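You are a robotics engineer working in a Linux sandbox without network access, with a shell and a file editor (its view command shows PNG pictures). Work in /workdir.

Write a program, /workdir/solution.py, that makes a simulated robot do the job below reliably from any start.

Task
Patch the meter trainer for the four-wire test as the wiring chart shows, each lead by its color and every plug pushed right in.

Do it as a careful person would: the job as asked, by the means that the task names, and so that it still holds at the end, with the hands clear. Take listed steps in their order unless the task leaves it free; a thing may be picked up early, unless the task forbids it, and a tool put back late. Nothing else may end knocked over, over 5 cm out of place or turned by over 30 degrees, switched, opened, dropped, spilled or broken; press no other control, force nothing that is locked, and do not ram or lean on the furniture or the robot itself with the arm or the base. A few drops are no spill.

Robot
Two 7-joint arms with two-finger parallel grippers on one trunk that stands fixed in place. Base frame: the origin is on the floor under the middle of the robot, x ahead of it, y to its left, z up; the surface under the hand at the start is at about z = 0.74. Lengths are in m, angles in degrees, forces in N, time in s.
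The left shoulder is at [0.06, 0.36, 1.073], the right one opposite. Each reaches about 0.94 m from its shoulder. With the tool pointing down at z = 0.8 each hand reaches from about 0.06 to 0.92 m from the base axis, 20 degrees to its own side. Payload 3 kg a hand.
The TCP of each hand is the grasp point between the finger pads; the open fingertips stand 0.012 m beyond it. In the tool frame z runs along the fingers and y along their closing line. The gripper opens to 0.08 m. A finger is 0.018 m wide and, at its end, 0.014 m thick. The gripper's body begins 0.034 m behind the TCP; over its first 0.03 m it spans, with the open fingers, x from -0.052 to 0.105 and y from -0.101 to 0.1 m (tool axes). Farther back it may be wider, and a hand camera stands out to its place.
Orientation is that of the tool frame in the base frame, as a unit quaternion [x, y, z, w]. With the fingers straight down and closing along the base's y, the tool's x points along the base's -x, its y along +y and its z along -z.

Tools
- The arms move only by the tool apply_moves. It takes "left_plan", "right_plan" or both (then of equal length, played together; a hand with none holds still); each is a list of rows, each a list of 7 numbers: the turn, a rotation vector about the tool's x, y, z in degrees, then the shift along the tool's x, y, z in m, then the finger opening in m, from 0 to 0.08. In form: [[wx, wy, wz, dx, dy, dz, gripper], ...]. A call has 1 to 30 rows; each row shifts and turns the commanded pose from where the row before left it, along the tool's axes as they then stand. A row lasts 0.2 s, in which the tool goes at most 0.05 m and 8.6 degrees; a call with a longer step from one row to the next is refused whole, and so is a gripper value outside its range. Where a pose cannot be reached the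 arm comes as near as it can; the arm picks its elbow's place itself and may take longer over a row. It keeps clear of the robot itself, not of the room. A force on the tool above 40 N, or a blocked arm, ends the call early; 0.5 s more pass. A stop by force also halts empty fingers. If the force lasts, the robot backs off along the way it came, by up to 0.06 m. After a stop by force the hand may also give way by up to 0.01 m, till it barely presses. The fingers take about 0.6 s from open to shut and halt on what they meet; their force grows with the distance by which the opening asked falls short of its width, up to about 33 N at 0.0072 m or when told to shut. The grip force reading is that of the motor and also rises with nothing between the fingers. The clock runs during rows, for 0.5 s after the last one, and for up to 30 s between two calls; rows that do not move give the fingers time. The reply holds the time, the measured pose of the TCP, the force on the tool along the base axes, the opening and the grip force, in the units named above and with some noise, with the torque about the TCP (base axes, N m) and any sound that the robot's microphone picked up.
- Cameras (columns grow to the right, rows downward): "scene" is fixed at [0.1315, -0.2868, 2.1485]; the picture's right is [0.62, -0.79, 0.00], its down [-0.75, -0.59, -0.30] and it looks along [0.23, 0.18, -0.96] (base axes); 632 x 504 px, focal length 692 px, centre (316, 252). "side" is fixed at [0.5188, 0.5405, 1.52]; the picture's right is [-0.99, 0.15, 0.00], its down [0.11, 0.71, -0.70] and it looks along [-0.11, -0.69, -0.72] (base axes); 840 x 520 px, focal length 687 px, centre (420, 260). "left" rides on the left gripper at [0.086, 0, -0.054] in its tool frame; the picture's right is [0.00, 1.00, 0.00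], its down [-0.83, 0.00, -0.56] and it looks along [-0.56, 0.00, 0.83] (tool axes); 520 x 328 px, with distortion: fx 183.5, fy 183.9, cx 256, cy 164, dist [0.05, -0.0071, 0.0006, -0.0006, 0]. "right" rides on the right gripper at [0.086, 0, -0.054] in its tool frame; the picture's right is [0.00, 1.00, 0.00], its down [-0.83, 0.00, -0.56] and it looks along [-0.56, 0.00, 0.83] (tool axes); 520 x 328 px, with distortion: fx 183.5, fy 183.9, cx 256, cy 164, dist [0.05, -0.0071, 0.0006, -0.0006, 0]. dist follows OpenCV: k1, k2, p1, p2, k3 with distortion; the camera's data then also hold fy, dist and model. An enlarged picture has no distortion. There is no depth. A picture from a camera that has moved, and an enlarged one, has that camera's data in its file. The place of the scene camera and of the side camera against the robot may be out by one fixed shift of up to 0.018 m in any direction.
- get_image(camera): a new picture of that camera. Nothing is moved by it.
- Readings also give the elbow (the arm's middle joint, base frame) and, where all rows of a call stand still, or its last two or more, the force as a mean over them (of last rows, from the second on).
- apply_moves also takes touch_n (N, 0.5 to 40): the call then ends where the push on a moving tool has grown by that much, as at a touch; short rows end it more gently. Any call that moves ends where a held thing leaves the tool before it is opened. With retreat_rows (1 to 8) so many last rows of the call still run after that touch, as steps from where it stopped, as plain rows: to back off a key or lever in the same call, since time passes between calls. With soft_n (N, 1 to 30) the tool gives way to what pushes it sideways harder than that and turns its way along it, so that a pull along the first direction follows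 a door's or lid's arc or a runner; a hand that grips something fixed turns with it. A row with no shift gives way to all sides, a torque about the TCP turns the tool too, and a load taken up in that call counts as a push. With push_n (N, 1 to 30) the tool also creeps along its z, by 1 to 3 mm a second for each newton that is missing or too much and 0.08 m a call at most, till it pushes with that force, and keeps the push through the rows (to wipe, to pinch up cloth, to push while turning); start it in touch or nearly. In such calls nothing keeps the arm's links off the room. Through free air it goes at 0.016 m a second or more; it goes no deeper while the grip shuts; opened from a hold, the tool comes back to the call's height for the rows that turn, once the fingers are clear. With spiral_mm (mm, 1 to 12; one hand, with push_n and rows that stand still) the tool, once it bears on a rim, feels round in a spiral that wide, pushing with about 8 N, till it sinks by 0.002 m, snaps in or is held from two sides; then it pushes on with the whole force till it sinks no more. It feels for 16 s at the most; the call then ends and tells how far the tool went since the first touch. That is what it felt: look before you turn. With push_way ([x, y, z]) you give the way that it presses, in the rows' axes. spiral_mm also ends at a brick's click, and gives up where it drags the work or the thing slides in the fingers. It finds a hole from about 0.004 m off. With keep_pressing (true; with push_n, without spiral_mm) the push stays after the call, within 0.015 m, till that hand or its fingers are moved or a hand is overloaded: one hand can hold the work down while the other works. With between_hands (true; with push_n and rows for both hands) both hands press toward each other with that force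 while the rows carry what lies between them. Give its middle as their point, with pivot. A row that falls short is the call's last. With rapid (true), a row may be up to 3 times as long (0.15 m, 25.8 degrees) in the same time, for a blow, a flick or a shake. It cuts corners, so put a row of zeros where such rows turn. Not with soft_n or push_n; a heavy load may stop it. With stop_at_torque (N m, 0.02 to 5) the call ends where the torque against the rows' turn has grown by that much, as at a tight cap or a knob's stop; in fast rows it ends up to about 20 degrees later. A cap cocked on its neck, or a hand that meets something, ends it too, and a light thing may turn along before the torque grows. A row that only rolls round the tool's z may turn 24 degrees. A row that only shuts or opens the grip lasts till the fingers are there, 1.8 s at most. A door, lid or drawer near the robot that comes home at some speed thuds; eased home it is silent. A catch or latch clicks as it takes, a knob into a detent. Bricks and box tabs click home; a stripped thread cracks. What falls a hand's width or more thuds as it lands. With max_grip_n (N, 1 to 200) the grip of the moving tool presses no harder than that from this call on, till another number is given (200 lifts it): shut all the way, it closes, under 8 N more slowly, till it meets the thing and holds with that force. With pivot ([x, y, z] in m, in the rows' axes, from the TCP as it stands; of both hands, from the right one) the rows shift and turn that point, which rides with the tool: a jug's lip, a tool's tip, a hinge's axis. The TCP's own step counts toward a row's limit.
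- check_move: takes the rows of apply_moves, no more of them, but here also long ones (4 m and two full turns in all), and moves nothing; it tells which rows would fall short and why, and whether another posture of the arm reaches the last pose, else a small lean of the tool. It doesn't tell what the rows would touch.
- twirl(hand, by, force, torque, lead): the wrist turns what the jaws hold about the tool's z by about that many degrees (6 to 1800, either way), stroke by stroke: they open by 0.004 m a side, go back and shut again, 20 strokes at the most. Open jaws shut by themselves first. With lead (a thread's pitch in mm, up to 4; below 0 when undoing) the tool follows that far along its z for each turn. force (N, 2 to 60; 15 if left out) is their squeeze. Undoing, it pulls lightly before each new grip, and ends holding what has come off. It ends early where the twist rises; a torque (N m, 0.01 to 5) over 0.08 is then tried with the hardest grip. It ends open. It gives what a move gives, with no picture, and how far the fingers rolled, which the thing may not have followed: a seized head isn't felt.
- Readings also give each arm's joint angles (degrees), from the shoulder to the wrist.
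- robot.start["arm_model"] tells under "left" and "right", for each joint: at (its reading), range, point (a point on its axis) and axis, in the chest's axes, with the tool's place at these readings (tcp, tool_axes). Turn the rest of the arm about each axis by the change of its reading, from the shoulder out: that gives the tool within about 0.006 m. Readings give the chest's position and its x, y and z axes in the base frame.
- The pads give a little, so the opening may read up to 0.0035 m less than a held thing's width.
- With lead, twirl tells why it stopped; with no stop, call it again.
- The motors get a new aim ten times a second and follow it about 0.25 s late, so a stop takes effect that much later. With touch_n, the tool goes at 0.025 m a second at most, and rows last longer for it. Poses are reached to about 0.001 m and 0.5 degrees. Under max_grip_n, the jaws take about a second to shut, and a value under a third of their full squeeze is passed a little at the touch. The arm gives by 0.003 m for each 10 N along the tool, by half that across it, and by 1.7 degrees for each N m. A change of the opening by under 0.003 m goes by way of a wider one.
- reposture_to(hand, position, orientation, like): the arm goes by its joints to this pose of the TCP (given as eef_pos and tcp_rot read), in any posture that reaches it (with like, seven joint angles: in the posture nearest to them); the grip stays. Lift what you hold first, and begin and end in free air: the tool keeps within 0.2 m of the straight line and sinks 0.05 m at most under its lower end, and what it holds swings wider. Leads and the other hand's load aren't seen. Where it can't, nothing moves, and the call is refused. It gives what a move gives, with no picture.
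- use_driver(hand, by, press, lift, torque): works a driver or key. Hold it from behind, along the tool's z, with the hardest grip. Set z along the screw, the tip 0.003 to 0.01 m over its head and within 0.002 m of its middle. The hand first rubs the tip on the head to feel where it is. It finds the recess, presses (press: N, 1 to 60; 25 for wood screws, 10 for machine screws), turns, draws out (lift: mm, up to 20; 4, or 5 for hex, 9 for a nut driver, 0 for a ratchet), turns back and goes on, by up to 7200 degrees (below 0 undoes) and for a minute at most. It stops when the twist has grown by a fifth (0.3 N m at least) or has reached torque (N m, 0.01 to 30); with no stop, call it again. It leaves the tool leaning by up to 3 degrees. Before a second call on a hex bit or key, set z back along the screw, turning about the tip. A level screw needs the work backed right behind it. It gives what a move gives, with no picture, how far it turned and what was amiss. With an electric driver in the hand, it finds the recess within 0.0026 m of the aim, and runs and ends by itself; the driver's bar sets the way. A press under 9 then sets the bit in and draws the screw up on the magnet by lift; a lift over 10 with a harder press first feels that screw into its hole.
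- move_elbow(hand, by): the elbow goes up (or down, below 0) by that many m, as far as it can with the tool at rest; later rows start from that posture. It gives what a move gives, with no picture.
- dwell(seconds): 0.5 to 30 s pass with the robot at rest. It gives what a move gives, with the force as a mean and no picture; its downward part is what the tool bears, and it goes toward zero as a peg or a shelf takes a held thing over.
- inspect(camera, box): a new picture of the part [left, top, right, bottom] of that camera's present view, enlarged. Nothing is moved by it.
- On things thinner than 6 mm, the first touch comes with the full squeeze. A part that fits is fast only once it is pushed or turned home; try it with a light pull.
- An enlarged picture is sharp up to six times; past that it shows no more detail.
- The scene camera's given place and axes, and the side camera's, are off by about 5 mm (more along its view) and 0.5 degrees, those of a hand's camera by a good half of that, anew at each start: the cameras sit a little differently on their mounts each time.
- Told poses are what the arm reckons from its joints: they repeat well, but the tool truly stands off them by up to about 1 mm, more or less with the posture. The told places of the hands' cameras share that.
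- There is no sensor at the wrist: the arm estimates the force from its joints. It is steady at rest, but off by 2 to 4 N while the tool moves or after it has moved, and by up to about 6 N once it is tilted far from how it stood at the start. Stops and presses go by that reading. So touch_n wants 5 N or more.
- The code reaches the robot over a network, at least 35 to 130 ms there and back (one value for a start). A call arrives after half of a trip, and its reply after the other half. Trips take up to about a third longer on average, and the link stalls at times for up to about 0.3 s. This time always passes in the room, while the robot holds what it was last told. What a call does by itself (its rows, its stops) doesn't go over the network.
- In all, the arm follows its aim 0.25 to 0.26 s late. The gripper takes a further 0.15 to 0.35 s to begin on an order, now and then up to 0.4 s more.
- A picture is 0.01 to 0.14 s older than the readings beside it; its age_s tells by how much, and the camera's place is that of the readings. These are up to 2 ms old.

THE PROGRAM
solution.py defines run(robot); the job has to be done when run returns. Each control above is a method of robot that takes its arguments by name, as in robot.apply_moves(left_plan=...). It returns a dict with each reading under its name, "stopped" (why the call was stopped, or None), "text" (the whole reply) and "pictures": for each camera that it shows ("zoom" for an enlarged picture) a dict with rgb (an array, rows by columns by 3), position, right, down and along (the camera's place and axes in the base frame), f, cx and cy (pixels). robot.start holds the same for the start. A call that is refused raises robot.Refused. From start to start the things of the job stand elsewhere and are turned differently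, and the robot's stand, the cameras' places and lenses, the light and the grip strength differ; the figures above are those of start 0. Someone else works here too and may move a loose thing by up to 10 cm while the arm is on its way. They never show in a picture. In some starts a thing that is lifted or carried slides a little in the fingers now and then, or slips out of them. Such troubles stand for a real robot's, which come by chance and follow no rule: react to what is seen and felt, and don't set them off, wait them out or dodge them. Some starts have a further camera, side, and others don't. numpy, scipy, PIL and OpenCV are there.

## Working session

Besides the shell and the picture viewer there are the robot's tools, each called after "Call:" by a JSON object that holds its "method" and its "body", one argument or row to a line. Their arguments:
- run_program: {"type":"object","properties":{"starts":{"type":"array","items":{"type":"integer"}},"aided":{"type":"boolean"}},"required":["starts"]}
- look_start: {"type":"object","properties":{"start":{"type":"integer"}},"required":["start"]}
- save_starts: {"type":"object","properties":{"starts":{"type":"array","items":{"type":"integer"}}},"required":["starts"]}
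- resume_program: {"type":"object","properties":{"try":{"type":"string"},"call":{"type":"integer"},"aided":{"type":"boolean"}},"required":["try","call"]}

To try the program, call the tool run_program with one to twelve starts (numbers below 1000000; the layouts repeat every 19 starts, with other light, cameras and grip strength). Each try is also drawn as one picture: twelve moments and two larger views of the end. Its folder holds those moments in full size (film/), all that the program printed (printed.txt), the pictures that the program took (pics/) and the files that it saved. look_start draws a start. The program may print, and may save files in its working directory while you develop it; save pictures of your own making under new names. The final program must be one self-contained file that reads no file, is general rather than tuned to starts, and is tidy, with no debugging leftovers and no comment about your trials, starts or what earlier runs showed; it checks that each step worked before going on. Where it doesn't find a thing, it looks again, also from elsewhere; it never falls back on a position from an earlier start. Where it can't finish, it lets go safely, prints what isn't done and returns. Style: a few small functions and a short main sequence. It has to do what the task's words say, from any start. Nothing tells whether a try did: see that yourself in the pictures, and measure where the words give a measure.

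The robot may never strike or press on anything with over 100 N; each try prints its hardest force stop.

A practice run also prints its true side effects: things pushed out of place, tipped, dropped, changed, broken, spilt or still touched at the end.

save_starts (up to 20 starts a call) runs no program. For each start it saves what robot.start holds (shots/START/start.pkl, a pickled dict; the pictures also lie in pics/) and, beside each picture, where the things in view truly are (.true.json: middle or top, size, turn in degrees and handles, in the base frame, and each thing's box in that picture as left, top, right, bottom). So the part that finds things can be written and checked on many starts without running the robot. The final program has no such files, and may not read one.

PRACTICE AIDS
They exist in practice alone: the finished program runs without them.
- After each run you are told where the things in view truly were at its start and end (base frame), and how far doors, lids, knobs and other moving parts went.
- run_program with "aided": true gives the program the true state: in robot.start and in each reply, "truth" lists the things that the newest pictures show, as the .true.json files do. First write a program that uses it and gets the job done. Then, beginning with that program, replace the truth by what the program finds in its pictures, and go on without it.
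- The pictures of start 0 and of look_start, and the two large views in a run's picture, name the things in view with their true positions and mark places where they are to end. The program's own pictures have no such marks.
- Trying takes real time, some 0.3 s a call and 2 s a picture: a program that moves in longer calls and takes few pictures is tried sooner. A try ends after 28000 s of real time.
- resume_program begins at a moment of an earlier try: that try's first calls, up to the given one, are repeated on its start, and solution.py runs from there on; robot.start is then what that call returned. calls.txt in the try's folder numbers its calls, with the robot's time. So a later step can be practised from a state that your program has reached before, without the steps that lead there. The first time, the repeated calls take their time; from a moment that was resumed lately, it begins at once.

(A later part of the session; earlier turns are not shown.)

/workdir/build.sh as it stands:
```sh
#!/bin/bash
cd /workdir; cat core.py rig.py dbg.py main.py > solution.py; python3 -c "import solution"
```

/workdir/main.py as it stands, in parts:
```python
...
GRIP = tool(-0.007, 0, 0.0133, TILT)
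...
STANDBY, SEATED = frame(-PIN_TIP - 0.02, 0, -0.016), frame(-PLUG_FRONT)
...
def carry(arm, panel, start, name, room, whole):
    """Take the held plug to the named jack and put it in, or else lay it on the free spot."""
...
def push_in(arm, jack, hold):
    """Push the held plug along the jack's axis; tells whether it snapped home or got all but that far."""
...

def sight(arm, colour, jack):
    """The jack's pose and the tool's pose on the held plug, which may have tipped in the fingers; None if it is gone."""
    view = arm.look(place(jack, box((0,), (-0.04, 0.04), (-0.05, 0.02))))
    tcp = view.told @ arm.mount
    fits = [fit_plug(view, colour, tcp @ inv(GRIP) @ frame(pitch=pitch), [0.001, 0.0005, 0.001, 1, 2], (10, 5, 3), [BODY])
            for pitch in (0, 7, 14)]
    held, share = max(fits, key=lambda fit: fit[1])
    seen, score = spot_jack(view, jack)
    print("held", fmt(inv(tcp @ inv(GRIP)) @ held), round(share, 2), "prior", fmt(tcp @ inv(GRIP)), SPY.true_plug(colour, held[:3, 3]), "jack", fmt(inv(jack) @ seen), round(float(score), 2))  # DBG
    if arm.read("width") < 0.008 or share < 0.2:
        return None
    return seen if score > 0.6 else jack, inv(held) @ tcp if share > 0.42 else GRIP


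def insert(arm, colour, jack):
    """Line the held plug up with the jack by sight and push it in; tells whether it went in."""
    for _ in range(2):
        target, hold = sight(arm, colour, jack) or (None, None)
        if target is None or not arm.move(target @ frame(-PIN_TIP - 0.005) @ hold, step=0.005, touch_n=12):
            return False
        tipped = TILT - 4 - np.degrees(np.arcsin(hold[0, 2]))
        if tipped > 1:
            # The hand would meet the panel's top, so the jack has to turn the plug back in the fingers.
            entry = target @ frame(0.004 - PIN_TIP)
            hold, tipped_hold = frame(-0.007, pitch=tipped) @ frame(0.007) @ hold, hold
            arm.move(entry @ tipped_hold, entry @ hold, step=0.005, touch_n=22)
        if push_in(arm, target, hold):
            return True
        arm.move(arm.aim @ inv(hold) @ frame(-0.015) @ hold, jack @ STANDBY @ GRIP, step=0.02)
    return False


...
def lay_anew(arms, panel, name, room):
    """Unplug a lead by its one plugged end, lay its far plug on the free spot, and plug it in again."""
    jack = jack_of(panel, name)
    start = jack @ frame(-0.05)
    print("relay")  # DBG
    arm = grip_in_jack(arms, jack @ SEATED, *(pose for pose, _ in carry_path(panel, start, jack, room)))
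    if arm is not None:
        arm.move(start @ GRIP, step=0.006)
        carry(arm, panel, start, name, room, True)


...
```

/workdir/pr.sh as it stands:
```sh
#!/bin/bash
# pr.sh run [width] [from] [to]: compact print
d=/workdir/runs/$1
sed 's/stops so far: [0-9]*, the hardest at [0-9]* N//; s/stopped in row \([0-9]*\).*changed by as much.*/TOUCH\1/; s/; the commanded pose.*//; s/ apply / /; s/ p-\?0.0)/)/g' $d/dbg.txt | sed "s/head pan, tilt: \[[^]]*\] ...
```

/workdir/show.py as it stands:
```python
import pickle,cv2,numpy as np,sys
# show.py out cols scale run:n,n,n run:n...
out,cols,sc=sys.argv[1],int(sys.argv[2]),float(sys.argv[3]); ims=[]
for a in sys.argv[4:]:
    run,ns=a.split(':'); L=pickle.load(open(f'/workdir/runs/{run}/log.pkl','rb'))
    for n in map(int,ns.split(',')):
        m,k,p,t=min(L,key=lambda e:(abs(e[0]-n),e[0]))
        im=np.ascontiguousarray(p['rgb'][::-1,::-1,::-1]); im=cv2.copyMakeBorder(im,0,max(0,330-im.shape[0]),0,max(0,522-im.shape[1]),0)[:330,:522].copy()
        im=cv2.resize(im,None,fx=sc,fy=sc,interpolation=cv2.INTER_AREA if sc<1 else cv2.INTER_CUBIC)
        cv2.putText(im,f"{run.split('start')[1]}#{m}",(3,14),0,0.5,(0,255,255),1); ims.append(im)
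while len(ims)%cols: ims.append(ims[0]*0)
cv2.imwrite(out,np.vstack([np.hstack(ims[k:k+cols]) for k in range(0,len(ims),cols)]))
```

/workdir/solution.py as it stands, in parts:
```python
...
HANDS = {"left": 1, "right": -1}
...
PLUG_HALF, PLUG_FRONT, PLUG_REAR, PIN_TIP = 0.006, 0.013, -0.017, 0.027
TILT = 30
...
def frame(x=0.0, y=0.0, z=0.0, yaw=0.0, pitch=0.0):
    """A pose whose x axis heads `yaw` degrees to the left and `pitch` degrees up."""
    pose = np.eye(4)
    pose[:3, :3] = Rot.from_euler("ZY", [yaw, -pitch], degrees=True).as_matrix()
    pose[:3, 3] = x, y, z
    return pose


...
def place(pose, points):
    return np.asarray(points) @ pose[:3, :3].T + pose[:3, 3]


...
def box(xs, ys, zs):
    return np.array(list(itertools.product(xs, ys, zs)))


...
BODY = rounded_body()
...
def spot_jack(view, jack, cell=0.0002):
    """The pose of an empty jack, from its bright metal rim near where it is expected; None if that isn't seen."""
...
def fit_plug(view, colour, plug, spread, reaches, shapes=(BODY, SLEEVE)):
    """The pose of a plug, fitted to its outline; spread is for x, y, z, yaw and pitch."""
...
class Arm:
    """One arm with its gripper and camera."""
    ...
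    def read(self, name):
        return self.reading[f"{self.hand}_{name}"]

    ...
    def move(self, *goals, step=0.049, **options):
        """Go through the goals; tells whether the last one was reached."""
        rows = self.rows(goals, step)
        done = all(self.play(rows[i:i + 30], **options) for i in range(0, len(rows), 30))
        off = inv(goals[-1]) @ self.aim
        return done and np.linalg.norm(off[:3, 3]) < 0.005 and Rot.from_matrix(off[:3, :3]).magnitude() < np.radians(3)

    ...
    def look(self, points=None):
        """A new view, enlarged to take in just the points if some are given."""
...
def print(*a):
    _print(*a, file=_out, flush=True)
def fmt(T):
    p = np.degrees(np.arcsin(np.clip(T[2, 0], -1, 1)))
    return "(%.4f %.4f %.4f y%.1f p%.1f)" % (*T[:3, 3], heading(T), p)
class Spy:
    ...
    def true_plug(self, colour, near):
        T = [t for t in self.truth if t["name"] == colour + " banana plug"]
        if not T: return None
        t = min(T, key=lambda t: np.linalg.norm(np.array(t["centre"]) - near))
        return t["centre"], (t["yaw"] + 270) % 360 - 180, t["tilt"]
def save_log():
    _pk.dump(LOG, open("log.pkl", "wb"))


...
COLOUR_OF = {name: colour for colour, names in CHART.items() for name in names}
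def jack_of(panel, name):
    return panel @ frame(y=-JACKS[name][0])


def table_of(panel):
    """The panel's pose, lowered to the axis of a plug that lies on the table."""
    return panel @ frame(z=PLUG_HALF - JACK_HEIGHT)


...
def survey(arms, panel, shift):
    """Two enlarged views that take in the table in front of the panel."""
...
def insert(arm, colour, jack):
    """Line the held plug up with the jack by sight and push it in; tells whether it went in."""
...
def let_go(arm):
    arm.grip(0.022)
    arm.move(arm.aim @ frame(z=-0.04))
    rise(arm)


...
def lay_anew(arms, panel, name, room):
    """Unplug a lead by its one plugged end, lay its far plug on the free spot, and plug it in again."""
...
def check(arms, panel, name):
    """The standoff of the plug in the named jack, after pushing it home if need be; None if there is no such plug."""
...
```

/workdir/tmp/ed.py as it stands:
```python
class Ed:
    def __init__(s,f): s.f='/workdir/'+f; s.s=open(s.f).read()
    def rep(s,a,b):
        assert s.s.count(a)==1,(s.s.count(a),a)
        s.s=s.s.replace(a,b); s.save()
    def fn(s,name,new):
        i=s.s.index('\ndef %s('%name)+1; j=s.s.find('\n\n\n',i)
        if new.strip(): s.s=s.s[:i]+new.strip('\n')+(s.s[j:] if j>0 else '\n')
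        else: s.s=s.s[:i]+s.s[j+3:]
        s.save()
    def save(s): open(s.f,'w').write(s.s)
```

```bash
cd /workdir && cat > tmp/h1.py <<'E'


def run(robot):
    global SPY
    SPY = robot = Spy(robot)
    robot.start = dict(robot.start, pictures={h: robot.get_image(camera=h)["pictures"][h] for h in HANDS})
    arms = [Arm(robot, hand) for hand in HANDS]
    arms[0].seat = np.array([0.00323, 0.0004, -0.00499, -0.0, 0.0, -0.00071]); arms[1].seat = np.array([-0.00181, 0.00182, -0.00024, 0.0, -0.0, 0.00215])
    panel = frame(0.7162, 0.1214, 0.7795, -0.2)
    arm = min(arms, key=lambda a: a.read("width")); arm.opening = 0.0
    name = "RESISTOR I+" if arm.hand == "left" else "RESISTOR I-"
    ok = insert(arm, COLOUR_OF[name], jack_of(panel, name))
    print("RESULT", ok)
    let_go(arm)
    check(arms, panel, name)
    if arm.hand == "right":
        lay_anew(arms, panel, name, table_of(panel) @ frame(-0.1, -0.1))
        check(arms, panel, name)
        survey(arms, panel, 0)
    save_log()
E
./build.sh; cat tmp/h1.py >> solution.py
```

```text
(no output)
```

Call:
{"method": "resume_program", "body": {
  "try": "020_start48",
  "call": 47,
  "aided": true
}}

```text
start 48: the program ran to its end; ended at 125 s after 30 calls; force stops 0; side effects: none; picture: runs/022_start48/film.png
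truly, at the start (base frame, m): black patch lead middle [0.5, -0.057, 0.743]; black banana plug middle [0.599, 0.029, 0.746], turned -61.0 degrees; black banana plug middle [0.62, -0.026, 0.746], turned -62.0 degrees; red patch lead middle [0.522, -0.317, 0.742]; red banana plug middle [0.631, -0.25, 0.746], turned -72.0 degrees; red banana plug middle [0.65, -0.307, 0.746], turned -72.0 degrees; yellow patch lead middle [0.534, 0.179, 0.742]; yellow banana plug middle [0.655, 0.137, 0.746], turned -123.0 degrees; yellow banana plug middle [0.623, 0.087, 0.746], turned -123.0 degrees; blue patch lead middle [0.557, -0.486, 0.742]; blue banana plug middle [0.644, -0.392, 0.746], turned -57.0 degrees; blue banana plug middle [0.677, -0.443, 0.746], turned -57.0 degrees; green patch lead middle [0.49, -0.138, 0.743]; green banana plug middle [0.597, -0.078, 0.746], turned -75.0 degrees; green banana plug middle [0.621, -0.128, 0.746], turned -74.0 degrees
truly, at the end (base frame, m): black patch lead middle [0.533, -0.138, 0.744]; black banana plug middle [0.595, -0.003, 0.748], turned -41.0 degrees; black banana plug middle [0.679, -0.174, 0.748], turned -90.0 degrees; red patch lead middle [0.522, -0.317, 0.742]; red banana plug middle [0.631, -0.25, 0.746], turned -72.0 degrees; red banana plug middle [0.65, -0.307, 0.746], turned -72.0 degrees; yellow patch lead middle [0.534, 0.179, 0.742]; yellow banana plug middle [0.655, 0.137, 0.746], turned -123.0 degrees; yellow banana plug middle [0.623, 0.087, 0.746], turned -123.0 degrees; blue patch lead middle [0.557, -0.486, 0.742]; blue banana plug middle [0.644, -0.392, 0.746], turned -57.0 degrees; blue banana plug middle [0.677, -0.443, 0.746], turned -57.0 degrees; green patch lead middle [0.563, -0.015, 0.743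]; green banana plug middle [0.628, -0.098, 0.746], turned 54.0 degrees; green banana plug middle [0.612, -0.137, 0.748], turned 16.0 degrees; feeder deck middle [0.78, 0.595, 0.759], turned -90.0 degrees
```

```bash
cd /workdir && ./pr.sh 022_start48 260; cat runs/022_start48/printed.txt | tail
```

```text
held (0.0006 -0.0005 0.0003 y0.2 p17.9) 0.67 prior (0.6718 -0.1740 0.7641 y-0.4 p0.7) ([0.669, -0.174, 0.765], 0.0, 106) jack (-0.0000 0.0006 0.0008 y-0.0) 0.91
   #4 t82 r [0.6752, -0.1719, 0.7913] F[-6.9, -0.4, 1.3] w0.0112 {'touch_n': 12} TOUCH22
RESULT False
   #5 t84 r [0.6751, -0.1721, 0.7914] F[-1.1, -0.5, 0.8] w0.0224  
   #6 t84 r [0.6679, -0.1724, 0.8294] F[0.3, -2.3, 0.6] w0.0224  
   #7 t86 r [0.6677, -0.1722, 0.9202] F[-0.6, 0.5, 0.1] w0.0224  
   #9 t87 r [0.6799, -0.1715, 0.9408] F[-0.6, -1.5, 0.1] w0.0224  
seat RESISTOR I- (-0.0044 -0.0007 0.0000 y1.1 p0.3) 0.15 ref (-0.0138 0.0005 -0.0000 y0.0) ([0.679, -0.174, 0.748], 0.0, 82)
relay
   #12 t89 r [0.6739, -0.1725, 0.8268] F[1.0, -0.4, 0.8] w0.0224  
   #13 t92 r [0.6941, -0.1729, 0.7928] F[1.1, -0.3, 0.5] w0.0224 {'touch_n': 8} 
   #14 t93 r [0.6941, -0.1717, 0.7927] F[1.5, -0.6, 0.3] w0.0  
   #15 t95 r [0.6579, -0.1723, 0.7926] F[1.2, -1.0, 0.2] w0.0  
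room (0.6159 0.0217 0.7460 y-0.2)
   #16 t101 r [0.6624, -0.1616, 1.2392] F[-0.3, -0.8, 1.2] w0.0  
   #17 t108 r [0.6571, 0.0224, 1.1392] F[0.0, -0.2, 2.9] w0.0  
   #18 t113 r [0.6611, -0.1712, 0.7769] F[0.0, 0.3, 1.1] w0.0  
held (-0.0004 0.0010 -0.0004 y-0.9 p0.4) 0.15 prior (0.6682 -0.1713 0.7638 y0.2 p-0.1) ([0.679, -0.174, 0.748], 0.0, 82) jack (0.0000 -0.0008 0.0052 y-0.0) 0.19
   #20 t115 r [0.661, -0.1715, 0.7769] F[-0.3, 0.0, 0.4] w0.022  
   #21 t116 r [0.6415, -0.1721, 0.8116] F[0.4, -1.1, 0.3] w0.022  
   #22 t117 r [0.6416, -0.1714, 0.9204] F[0.5, -1.2, 0.5] w0.022  
   #23 t119 r [0.4496, -0.2985, 0.9989] F[-0.7, -0.7, -0.5] w0.022  
   #24 t121 repos r [0.4508, -0.2997, 1.0001] F[-0.9, 0.8, -0.8] w0.022 {'hand': 'right', 'position': [0.45, -0.3, 1.0], 'orientation': [0, 1, 0, 0], 'like': [39.5, 42.9, -20.3, 123.1, 3.4, -11.5, 24.4]} 
   #26 t123 r [0.6796, -0.1722, 0.9387] F[-0.9, 0.0, -0.8] w0.022  
seat RESISTOR I- (-0.0046 -0.0007 0.0000 y1.1 p0.2) 0.14 ref (-0.0133 0.0008 -0.0000 y0.0) ([0.679, -0.174, 0.748], 0.0, 82)
   #28 t124 r [0.5843, -0.1891, 1.0461] F[-1.0, -0.2, -0.9] w0.022  
```

```bash
cd /workdir && PYTHONPATH=tmp python3 - <<'E'
from ed import Ed
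m=Ed('main.py')
m.fn('sight','''def sight(arm, colour, jack):
    """The jack's pose, and the tool's pose on the held plug, which may have tipped; None if the plug is not seen."""
    view = arm.look(place(jack, box((0,), (-0.04, 0.04), (-0.05, 0.02))))
    tcp = view.told @ arm.mount
    fits = [fit_plug(view, colour, tcp @ inv(GRIP) @ frame(pitch=pitch), [0.001, 0.0005, 0.001, 1, 2], (10, 5, 3), [BODY])
            for pitch in (0, 7, 14)]
    held, share = max(fits, key=lambda fit: fit[1])
    seen, score = spot_jack(view, jack)
    print("held", fmt(inv(tcp @ inv(GRIP)) @ held), round(share, 2), "prior", fmt(tcp @ inv(GRIP)), SPY.true_plug(colour, held[:3, 3]), "jack", fmt(inv(jack) @ seen), round(float(score), 2))  # DBG
    hold = inv(held) @ tcp if share > 0.42 else GRIP
    return seen if score > 0.6 else jack, hold if arm.read("width") > 0.008 and share > 0.2 else None
''')
m.fn('insert','''def insert(arm, colour, jack):
    """Line the held plug up with the jack by sight and push it in; tells whether it went in."""
    for _ in range(2):
        target, hold = sight(arm, colour, jack)
        tipped = np.inf if hold is None else TILT - np.degrees(np.arcsin(hold[0, 2]))
        if tipped > 14 or not arm.move(target @ frame(-PIN_TIP - 0.005) @ hold, step=0.005, touch_n=12):
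            return False
        if tipped > 5:
            # Held like this the hand would meet the panel's top, so the jack turns the plug back in the fingers.
            entry, righted = target @ frame(0.004 - PIN_TIP), frame(-0.007, pitch=tipped - 4) @ frame(0.007) @ hold
            arm.move(entry @ hold, entry @ righted, step=0.005, touch_n=22)
            hold = righted
        if push_in(arm, target, hold):
            return True
        arm.move(arm.aim @ inv(hold) @ frame(-0.015) @ hold, jack @ STANDBY @ GRIP, step=0.02)
    return False
''')
m.rep('''        arm.move(start @ GRIP, step=0.006)
        carry(arm, panel, start, name, room, True)
''','''        if arm.read("width") > 0.008 and arm.move(start @ GRIP, step=0.006):
            carry(arm, panel, start, name, room, True)
        else:
            let_go(arm)
''')
E
./build.sh; cat tmp/h1.py >> solution.py
```

```text
(no output)
```

Call:
{"method": "resume_program", "body": {
  "try": "020_start48",
  "call": 42,
  "aided": true
}}

```text
start 48: the program ran to its end; ended at 105 s after 32 calls; force stops 0; side effects: none; picture: runs/023_start48/film.png
truly, at the start (base frame, m): black patch lead middle [0.5, -0.057, 0.743]; black banana plug middle [0.599, 0.029, 0.746], turned -61.0 degrees; black banana plug middle [0.62, -0.026, 0.746], turned -62.0 degrees; red patch lead middle [0.522, -0.317, 0.742]; red banana plug middle [0.631, -0.25, 0.746], turned -72.0 degrees; red banana plug middle [0.65, -0.307, 0.746], turned -72.0 degrees; yellow patch lead middle [0.534, 0.179, 0.742]; yellow banana plug middle [0.655, 0.137, 0.746], turned -123.0 degrees; yellow banana plug middle [0.623, 0.087, 0.746], turned -123.0 degrees; blue patch lead middle [0.557, -0.486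, 0.742]; blue banana plug middle [0.644, -0.392, 0.746], turned -57.0 degrees; blue banana plug middle [0.677, -0.443, 0.746], turned -57.0 degrees; green patch lead middle [0.49, -0.138, 0.743]; green banana plug middle [0.597, -0.078, 0.746], turned -75.0 degrees; green banana plug middle [0.621, -0.128, 0.746], turned -74.0 degrees
truly, at the end (base frame, m): black patch lead middle [0.544, -0.129, 0.751]; black banana plug middle [0.604, -0.025, 0.748], turned -1.0 degrees; black banana plug middle [0.702, -0.171, 0.78], turned -90.0 degrees; red patch lead middle [0.522, -0.317, 0.742]; red banana plug middle [0.631, -0.25, 0.746], turned -72.0 degrees; red banana plug middle [0.65, -0.307, 0.746], turned -72.0 degrees; yellow patch lead middle [0.534, 0.179, 0.742]; yellow banana plug middle [0.655, 0.137, 0.746], turned -123.0 degrees; yellow banana plug middle [0.623, 0.087, 0.746], turned -123.0 degrees; blue patch lead middle [0.557, -0.486, 0.742]; blue banana plug middle [0.644, -0.392, 0.746], turned -57.0 degrees; blue banana plug middle [0.677, -0.443, 0.746], turned -57.0 degrees; green patch lead middle [0.563, -0.015, 0.743]; green banana plug middle [0.628, -0.098, 0.746], turned 54.0 degrees; green banana plug middle [0.612, -0.137, 0.748], turned 16.0 degrees; feeder deck middle [0.78, 0.595, 0.759], turned -90.0 degrees
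```

```bash
cd /workdir && ./pr.sh 023_start48 220; python3 show.py tmp/a.png 2 1.4 023_start48:31,32
```

```text
held (0.0006 -0.0006 0.0008 y0.3 p9.3) 0.5 prior (0.6685 -0.1712 0.7636 y-0.3) ([0.668, -0.172, 0.764], 0.0, 99) jack (-0.0000 0.0006 0.0008 y-0.0) 0.91
   #4 t58 r [0.6773, -0.1704, 0.7936] F[-0.1, 0.4, 1.2] w0.0112 {'touch_n': 12} 
   #5 t60 r [0.685, -0.1709, 0.7927] F[-0.4, 0.6, -3.1] w0.0112 {'touch_n': 22} 
   #6 t62 r [0.6965, -0.1708, 0.7938] F[-20.1, -2.2, 0.2] w0.0112 {'touch_n': 22} heard: snap
depth 14.9
RESULT True
   #7 t64 r [0.6965, -0.1708, 0.794] F[1.0, -0.2, -0.1] w0.0224  
   #8 t65 r [0.6856, -0.1704, 0.8304] F[0.6, -0.7, -0.7] w0.0224  
   #9 t66 r [0.6859, -0.1704, 0.9206] F[0.6, -0.7, 0.3] w0.0224  
   #11 t68 r [0.6807, -0.1716, 0.9392] F[-1.7, -1.8, -2.2] w0.0224  
seat RESISTOR I- (0.0002 0.0002 -0.0000 y0.0 p-0.2) 0.56 ref (-0.0136 0.0008 -0.0000 y0.0) ([0.702, -0.171, 0.78], 0.0, 90)
relay
   #14 t70 r [0.6741, -0.1717, 0.8281] F[0.4, -0.4, 0.8] w0.0224  
   #15 t72 r [0.6939, -0.1723, 0.7925] F[-0.9, -1.0, 0.3] w0.0224 {'touch_n': 8} 
   #16 t74 r [0.6933, -0.1715, 0.7923] F[-0.4, 0.8, -0.1] w0.0114  
   #17 t76 r [0.6581, -0.1727, 0.7927] F[-0.2, -1.2, 1.7] w0.0114  heard: pop
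room (0.6159 0.0217 0.7460 y-0.2)
   #18 t82 r [0.6629, -0.1614, 1.239] F[0.5, -1.3, 1.3] w0.0114  
   #19 t89 r [0.6578, 0.0235, 1.1389] F[0.6, -0.2, 1.8] w0.0114  
   #20 t94 r [0.6624, -0.1709, 0.7774] F[-0.2, -0.2, 2.1] w0.0114  
held (0.0008 -0.0004 0.0001 y0.4 p6.6) 0.42 prior (0.6695 -0.1709 0.7641 y0.1) ([0.671, -0.171, 0.765], 1.0, 90) jack (0.0000 0.0004 0.0008 y-0.0) 0.92
   #22 t96 r [0.6758, -0.1715, 0.7933] F[-1.3, -0.9, 0.9] w0.0114 {'touch_n': 12} 
   #23 t98 r [0.6941, -0.1712, 0.7921] F[-1.1, -0.3, -1.2] w0.0112 {'touch_n': 22} heard: snap | TOUCH7
depth 12.8
   #24 t99 r [0.6941, -0.1722, 0.7936] F[1.9, -0.6, 1.4] w0.0224  
   #25 t100 r [0.6742, -0.1728, 0.8278] F[1.4, -1.6, 0.6] w0.0224  
   #26 t101 r [0.6745, -0.1717, 0.9208] F[0.6, 0.1, 1.1] w0.0224  
   #28 t103 r [0.6796, -0.1719, 0.9398] F[-3.3, -0.1, -0.8] w0.0224  
seat RESISTOR I- (0.0003 -0.0004 -0.0001 y-0.0 p0.3) 0.53 ref (-0.0138 0.0009 -0.0000 y0.0) ([0.702, -0.171, 0.78], 0.0, 90)
   #30 t104 r [0.5857, -0.1883, 1.0448] F[-1.1, -1.4, -1.4] w0.0224  
```

View /workdir/tmp/a.png

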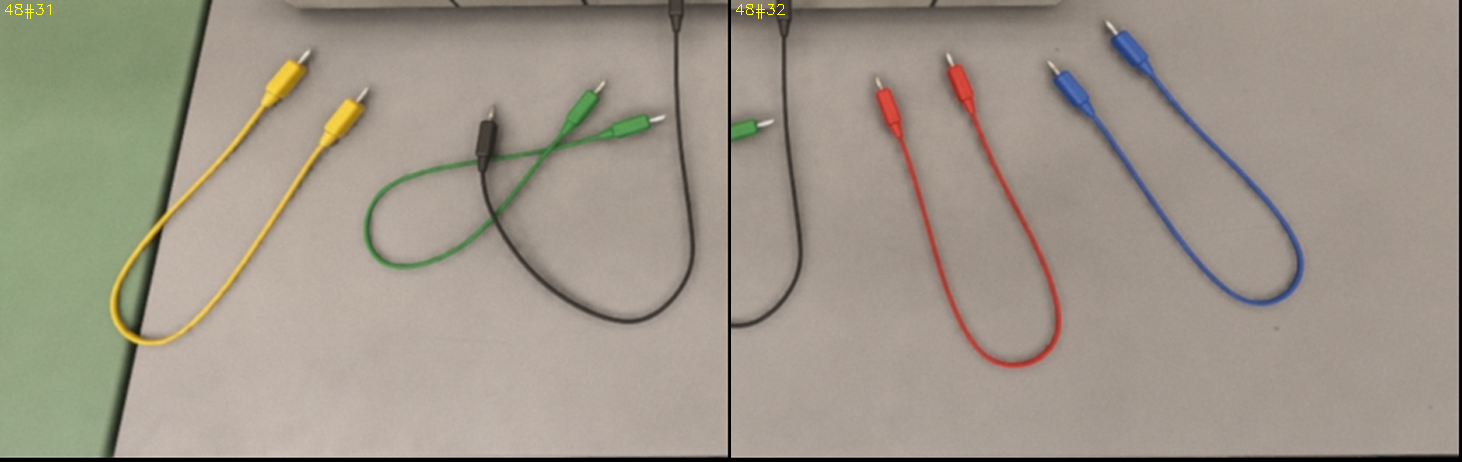

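```bash
cd /workdir && ./build.sh && cp main.py tmp/main_v6.py
```

```text
(no output)
```

Call:
{"method": "run_program", "body": {
  "starts": [57,58,61,63,66,73],
  "aided": true
}}

```text
start 57: the program ran to its end; ended at 438 s after 289 calls; force stops 0; side effects: none; picture: runs/024_start57/film.png
truly, at the start (base frame, m): black patch lead middle [0.296, -0.057, 0.742]; black banana plug middle [0.411, -0.001, 0.746], turned -78.0 degrees; black banana plug middle [0.424, -0.059, 0.746], turned -78.0 degrees; red patch lead middle [0.319, -0.266, 0.744]; red banana plug middle [0.433, -0.222, 0.746], turned -86.0 degrees; red banana plug middle [0.45, -0.276, 0.746], turned -81.0 degrees; yellow patch lead middle [0.32, 0.078, 0.742]; yellow banana plug middle [0.436, 0.131, 0.746], turned -79.0 degrees; yellow banana plug middle [0.447, 0.072, 0.746], turned -79.0 degrees; blue patch lead middle [0.422, -0.488, 0.742]; blue banana plug middle [0.519, -0.405, 0.746], turned -63.0 degrees; blue banana plug middle [0.546, -0.459, 0.746], turned -63.0 degrees; green patch lead middle [0.369, -0.175, 0.744]; green banana plug middle [0.479, -0.108, 0.746], turned -70.0 degrees; green banana plug middle [0.495, -0.165, 0.746], turned -77.0 degrees
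truly, at the end (base frame, m): black patch lead middle [0.454, -0.049, 0.761]; black banana plug middle [0.552, -0.171, 0.78], turned -121.0 degrees; black banana plug middle [0.552, 0.078, 0.78], turned -90.0 degrees; red patch lead middle [0.434, 0.008, 0.754]; red banana plug middle [0.552, 0.036, 0.78], turned -90.0 degrees; red banana plug middle [0.552, -0.021, 0.78], turned -90.0 degrees; yellow patch lead middle [0.44, -0.103, 0.756]; yellow banana plug middle [0.552, -0.127, 0.78], turned -90.0 degrees; yellow banana plug middle [0.552, -0.064, 0.78], turned -90.0 degrees; blue patch lead middle [0.434, -0.26, 0.754]; blue banana plug middle [0.552, -0.215, 0.78], turned -90.0 degrees; blue banana plug middle [0.552, -0.321, 0.78], turned -90.0 degrees; green patch lead middle [0.434, -0.302, 0.758]; green banana plug middle [0.552, -0.364, 0.78], turned 90.0 degrees; green banana plug middle [0.552, -0.259, 0.78], turned 90.0 degrees; feeder deck middle [0.63, 0.595, 0.759], turned -90.0 degrees

start 58: the program ran to its end; ended at 476 s after 325 calls; force stops 0; side effects: none; picture: runs/024_start58/film.png
truly, at the start (base frame, m): black patch lead middle [0.442, 0.007, 0.742]; black banana plug middle [0.561, 0.054, 0.746], turned -82.0 degrees; black banana plug middle [0.569, -0.006, 0.746], turned -82.0 degrees; red patch lead middle [0.408, -0.132, 0.743]; red banana plug middle [0.527, -0.179, 0.746], turned -126.0 degrees; red banana plug middle [0.492, -0.227, 0.746], turned -126.0 degrees; yellow patch lead middle [0.441, 0.216, 0.742]; yellow banana plug middle [0.558, 0.166, 0.746], turned -127.0 degrees; yellow banana plug middle [0.522, 0.118, 0.746], turned -127.0 degrees; blue patch lead middle [0.435, -0.284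, 0.742]; blue banana plug middle [0.561, -0.265, 0.746], turned -95.0 degrees; blue banana plug middle [0.556, -0.324, 0.746], turned -95.0 degrees; green patch lead middle [0.379, -0.073, 0.743]; green banana plug middle [0.505, -0.05, 0.746], turned -93.0 degrees; green banana plug middle [0.501, -0.11, 0.746], turned -94.0 degrees; wiring chart middle [0.905, -0.049, 0.921], turned -79.0 degrees
truly, at the end (base frame, m): black patch lead middle [0.503, 0.007, 0.76]; black banana plug middle [0.602, -0.12, 0.78], turned -91.0 degrees; black banana plug middle [0.602, 0.128, 0.78], turned 94.0 degrees; red patch lead middle [0.489, 0.071, 0.756]; red banana plug middle [0.602, 0.029, 0.78], turned -90.0 degrees; red banana plug middle [0.602, 0.086, 0.78], turned -90.0 degrees; yellow patch lead middle [0.485, -0.025, 0.757]; yellow banana plug middle [0.602, -0.014, 0.78], turned -90.0 degrees; yellow banana plug middle [0.602, -0.077, 0.78], turned -89.0 degrees; blue patch lead middle [0.484, -0.217, 0.755]; blue banana plug middle [0.602, -0.165, 0.78], turned -90.0 degrees; blue banana plug middle [0.602, -0.271, 0.78], turned -90.0 degrees; green patch lead middle [0.493, -0.261, 0.763]; green banana plug middle [0.602, -0.314, 0.78], turned 74.0 degrees; green banana plug middle [0.602, -0.209, 0.78], turned -90.0 degrees; feeder deck middle [0.68, 0.645, 0.759], turned -90.0 degrees

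start 61: the program ran to its end; ended at 400 s after 273 calls; force stops 0; side effects: none; picture: runs/024_start61/film.png
truly, at the start (base frame, m): black patch lead middle [0.542, 0.013, 0.742]; black banana plug middle [0.663, 0.055, 0.746], turned -84.0 degrees; black banana plug middle [0.669, -0.005, 0.746], turned -84.0 degrees; red patch lead middle [0.507, -0.181, 0.743]; red banana plug middle [0.627, -0.136, 0.746], turned -83.0 degrees; red banana plug middle [0.634, -0.196, 0.746], turned -83.0 degrees; yellow patch lead middle [0.537, 0.207, 0.742]; yellow banana plug middle [0.66, 0.174, 0.746], turned -119.0 degrees; yellow banana plug middle [0.631, 0.121, 0.746], turned -119.0 degrees; blue patch lead middle [0.547, -0.231, 0.743]; blue banana plug middle [0.667, -0.274, 0.746], turned -123.0 degrees; blue banana plug middle [0.634, -0.324, 0.746], turned -123.0 degrees; green patch lead middle [0.54, -0.07, 0.742]; green banana plug middle [0.664, -0.039, 0.746], turned -89.0 degrees; green banana plug middle [0.664, -0.099, 0.746], turned -89.0 degrees; wiring chart middle [0.976, -0.02, 0.921], turned -86.0 degrees
truly, at the end (base frame, m): black patch lead middle [0.604, 0.007, 0.764]; black banana plug middle [0.702, -0.121, 0.78], turned -90.0 degrees; black banana plug middle [0.701, 0.128, 0.78], turned 89.0 degrees; red patch lead middle [0.589, 0.069, 0.759]; red banana plug middle [0.702, 0.029, 0.78], turned 157.0 degrees; red banana plug middle [0.702, 0.086, 0.78], turned -90.0 degrees; yellow patch lead middle [0.585, -0.024, 0.757]; yellow banana plug middle [0.702, -0.014, 0.78], turned -90.0 degrees; yellow banana plug middle [0.702, -0.077, 0.78], turned -89.0 degrees; blue patch lead middle [0.582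, -0.216, 0.758]; blue banana plug middle [0.702, -0.165, 0.78], turned -65.0 degrees; blue banana plug middle [0.702, -0.271, 0.78], turned -90.0 degrees; green patch lead middle [0.583, -0.253, 0.758]; green banana plug middle [0.702, -0.209, 0.78], turned -90.0 degrees; green banana plug middle [0.702, -0.314, 0.78], turned -90.0 degrees; feeder deck middle [0.78, 0.645, 0.759], turned -90.0 degrees

start 63: the program ran to its end; ended at 477 s after 320 calls; force stops 0; side effects: none; picture: runs/024_start63/film.png
truly, at the start (base frame, m): black patch lead middle [0.343, -0.025, 0.744]; black banana plug middle [0.444, 0.06, 0.746], turned -66.0 degrees; black banana plug middle [0.463, 0.001, 0.746], turned -60.0 degrees; red patch lead middle [0.359, -0.268, 0.743]; red banana plug middle [0.467, -0.193, 0.746], turned -64.0 degrees; red banana plug middle [0.478, -0.246, 0.746], turned -67.0 degrees; yellow patch lead middle [0.368, 0.216, 0.742]; yellow banana plug middle [0.493, 0.241, 0.746], turned -93.0 degrees; yellow banana plug middle [0.49, 0.181, 0.746], turned -93.0 degrees; blue patch lead middle [0.37, -0.344, 0.743]; blue banana plug middle [0.494, -0.322, 0.746], turned -90.0 degrees; blue banana plug middle [0.493, -0.38, 0.746], turned -92.0 degrees; green patch lead middle [0.348, -0.092, 0.742]; green banana plug middle [0.473, -0.079, 0.746], turned -91.0 degrees; green banana plug middle [0.468, -0.138, 0.746], turned -98.0 degrees; wiring chart middle [0.829, -0.075, 0.921], turned -95.0 degrees
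truly, at the end (base frame, m): black patch lead middle [0.452, 0.006, 0.761]; black banana plug middle [0.551, -0.121, 0.78], turned -91.0 degrees; black banana plug middle [0.552, 0.128, 0.78], turned -103.0 degrees; red patch lead middle [0.439, 0.064, 0.757]; red banana plug middle [0.552, 0.029, 0.78], turned -90.0 degrees; red banana plug middle [0.552, 0.086, 0.78], turned -90.0 degrees; yellow patch lead middle [0.436, -0.024, 0.756]; yellow banana plug middle [0.552, -0.014, 0.78], turned -90.0 degrees; yellow banana plug middle [0.552, -0.077, 0.78], turned -90.0 degrees; blue patch lead middle [0.434, -0.217, 0.754]; blue banana plug middle [0.552, -0.165, 0.78], turned -5.0 degrees; blue banana plug middle [0.552, -0.271, 0.78], turned -90.0 degrees; green patch lead middle [0.435, -0.252, 0.754]; green banana plug middle [0.552, -0.209, 0.78], turned -90.0 degrees; green banana plug middle [0.552, -0.314, 0.78], turned -90.0 degrees; feeder deck middle [0.63, 0.645, 0.759], turned -90.0 degrees

start 66: the program ran to its end; ended at 490 s after 338 calls; force stops 0; side effects: none; picture: runs/024_start66/film.png
truly, at the start (base frame, m): black patch lead middle [0.529, 0.057, 0.742]; black banana plug middle [0.652, 0.087, 0.746], turned -90.0 degrees; black banana plug middle [0.653, 0.027, 0.746], turned -90.0 degrees; red patch lead middle [0.483, -0.037, 0.742]; red banana plug middle [0.607, -0.06, 0.746], turned -108.0 degrees; red banana plug middle [0.585, -0.115, 0.746], turned -114.0 degrees; yellow patch lead middle [0.54, 0.232, 0.742]; yellow banana plug middle [0.663, 0.201, 0.746], turned -118.0 degrees; yellow banana plug middle [0.635, 0.148, 0.746], turned -118.0 degrees; blue patch lead middle [0.543, -0.222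, 0.742]; blue banana plug middle [0.667, -0.192, 0.746], turned -90.0 degrees; blue banana plug middle [0.667, -0.252, 0.746], turned -90.0 degrees; green patch lead middle [0.518, 0.027, 0.744]; green banana plug middle [0.642, 0.055, 0.746], turned -90.0 degrees; green banana plug middle [0.641, -0.005, 0.746], turned -91.0 degrees
truly, at the end (base frame, m): black patch lead middle [0.597, 0.105, 0.756]; black banana plug middle [0.702, 0.228, 0.78], turned -90.0 degrees; black banana plug middle [0.702, -0.021, 0.78], turned -91.0 degrees; red patch lead middle [0.588, 0.15, 0.761]; red banana plug middle [0.702, 0.129, 0.78], turned -90.0 degrees; red banana plug middle [0.702, 0.186, 0.78], turned 126.0 degrees; yellow patch lead middle [0.581, 0.047, 0.757]; yellow banana plug middle [0.702, 0.086, 0.78], turned -90.0 degrees; yellow banana plug middle [0.702, 0.023, 0.78], turned -90.0 degrees; blue patch lead middle [0.583, -0.125, 0.758]; blue banana plug middle [0.702, -0.065, 0.78], turned -90.0 degrees; blue banana plug middle [0.702, -0.171, 0.78], turned -90.0 degrees; green patch lead middle [0.583, -0.161, 0.756]; green banana plug middle [0.702, -0.109, 0.78], turned -90.0 degrees; green banana plug middle [0.702, -0.214, 0.78], turned -90.0 degrees

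start 73: the program ran to its end; ended at 441 s after 297 calls; force stops 0; side effects: none; picture: runs/024_start73/film.png
truly, at the start (base frame, m): black patch lead middle [0.406, 0.08, 0.745]; black banana plug middle [0.533, 0.069, 0.746], turned -108.0 degrees; black banana plug middle [0.513, 0.012, 0.746], turned -109.0 degrees; red patch lead middle [0.427, -0.239, 0.742]; red banana plug middle [0.539, -0.177, 0.746], turned -75.0 degrees; red banana plug middle [0.555, -0.235, 0.746], turned -75.0 degrees; yellow patch lead middle [0.474, 0.102, 0.742]; yellow banana plug middle [0.57, 0.189, 0.746], turned -63.0 degrees; yellow banana plug middle [0.595, 0.133, 0.746], turned -60.0 degrees; blue patch lead middle [0.495, -0.376, 0.742]; blue banana plug middle [0.611, -0.323, 0.746], turned -79.0 degrees; blue banana plug middle [0.623, -0.382, 0.746], turned -79.0 degrees; green patch lead middle [0.468, 0.008, 0.743]; green banana plug middle [0.591, 0.007, 0.746], turned -101.0 degrees; green banana plug middle [0.585, -0.049, 0.746], turned -106.0 degrees
truly, at the end (base frame, m): black patch lead middle [0.549, 0.003, 0.755]; black banana plug middle [0.652, 0.128, 0.78], turned -90.0 degrees; black banana plug middle [0.652, -0.121, 0.78], turned -90.0 degrees; red patch lead middle [0.534, 0.066, 0.769]; red banana plug middle [0.652, 0.029, 0.78], turned 90.0 degrees; red banana plug middle [0.652, 0.086, 0.78], turned -90.0 degrees; yellow patch lead middle [0.533, -0.036, 0.756]; yellow banana plug middle [0.652, -0.014, 0.78], turned -90.0 degrees; yellow banana plug middle [0.652, -0.077, 0.779], turned -90.0 degrees; blue patch lead middle [0.547, -0.216, 0.755]; blue banana plug middle [0.652, -0.271, 0.78], turned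 -90.0 degrees; blue banana plug middle [0.652, -0.165, 0.78], turned -90.0 degrees; green patch lead middle [0.544, -0.258, 0.762]; green banana plug middle [0.652, -0.314, 0.78], turned 139.0 degrees; green banana plug middle [0.652, -0.209, 0.78], turned -90.0 degrees; feeder deck middle [0.73, 0.645, 0.759], turned -90.0 degrees
```

```bash
cd /workdir; cat > odd.sh <<'E'
#!/bin/bash
# odd.sh prefix : the attempts that were not plain
cd /workdir; python3 dig.py $(ls runs | grep -E "^($1)_") | sed 's/ ~ REP ~//g' | grep -vE 'w1[01]\.[0-9] held[^ ]* [^ ]* [^ ]* snap d1[2-9]\.[0-9] seat-?0\.[0-9]/[0-9.]* OK' | grep -vE '^panel' | sed -E '/CHECK/s/seat(-?[0-9.]*)\/[0-9.]*/\1/g' | cut -c1-200
E
chmod +x odd.sh; ./odd.sh 024
```

```text
== 024_start57
#166 bla - (0) y10.0 fit0.83 L0/0 w11.2 held[1.4 -0.4 p-4.4]0.46 T22 d2.0 snap d15.4 seat0.4/0.57 OK
#256 CHECK 0.4 0.2 0.2 -0.1 -0.1 0.4 0.7 -0.0 0.6 -0.0
END 10
== 024_start58
#133 blu S+ (0) y10.1 fit0.79 L10/13 T8
#148 blu S+ (1) y10.1 cable0.93/0.016 DRAW w2.7
#183 gre S- (0) y10.1 fit0.76 L0/5
#292 CHECK 0.3 0.2 0.4 0.0 -0.2 -1.4 0.5 -0.2 0.2 -0.5
END 10
== 024_start61
#39 bla - (0) y50.0 fit0.84 L0/0 w11.0 held[1.2 -0.3 p4.4]0.48 T22 d1.3 snap d13.7 seat0.8/0.66 OK
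#240 CHECK 0.9 0.2 0.4 0.1 0.1 0.0 0.6 -0.2 0.6 0.0
END 10
== 024_start63
#110 blu S+ (0) y-20.1 fit0.77 L0/0 w11.1 held[1.3 0.7 p-1.4]0.54 snap d11.9 seat0.9/0.74 OK
#186 gre COM (0) y-20.1
#193 gre COM (1) y-20.1 cable0.86/0.003 DRAW w2.6
#287 CHECK 0.1 0.2 0.6 -0.1 -0.0 1.0 0.6 -0.1 0.8 0.1
END 10
== 024_start66
#38 gre S- (0) y40.1 fit0.78 L-10/2 T8
#52 gre S- (1) y40.1 cable1.0/0.015 DRAW
#65 gre S- (2) y30.1 fit0.78 L-10/6 T8
#79 gre COM (99) y0.1 RELAY w11.0 held[2.4 1.3 p-0.5]0.81 snap d15.5 seat0.1/0.75
#297 CHECK 0.1 0.1 0.3 0.2 ~ REP -0.2 0.3 0.4 0.2 0.4 -0.0
END 10
== 024_start73
#224 yel I+ (0) y10.3
#231 yel I+ (1) y10.3 cable1.0/0.003 DRAW w2.0
#264 CHECK 0.1 0.3 0.2 -0.2 0.4 0.2 0.5 -0.0 0.5 0.1
END 10
```

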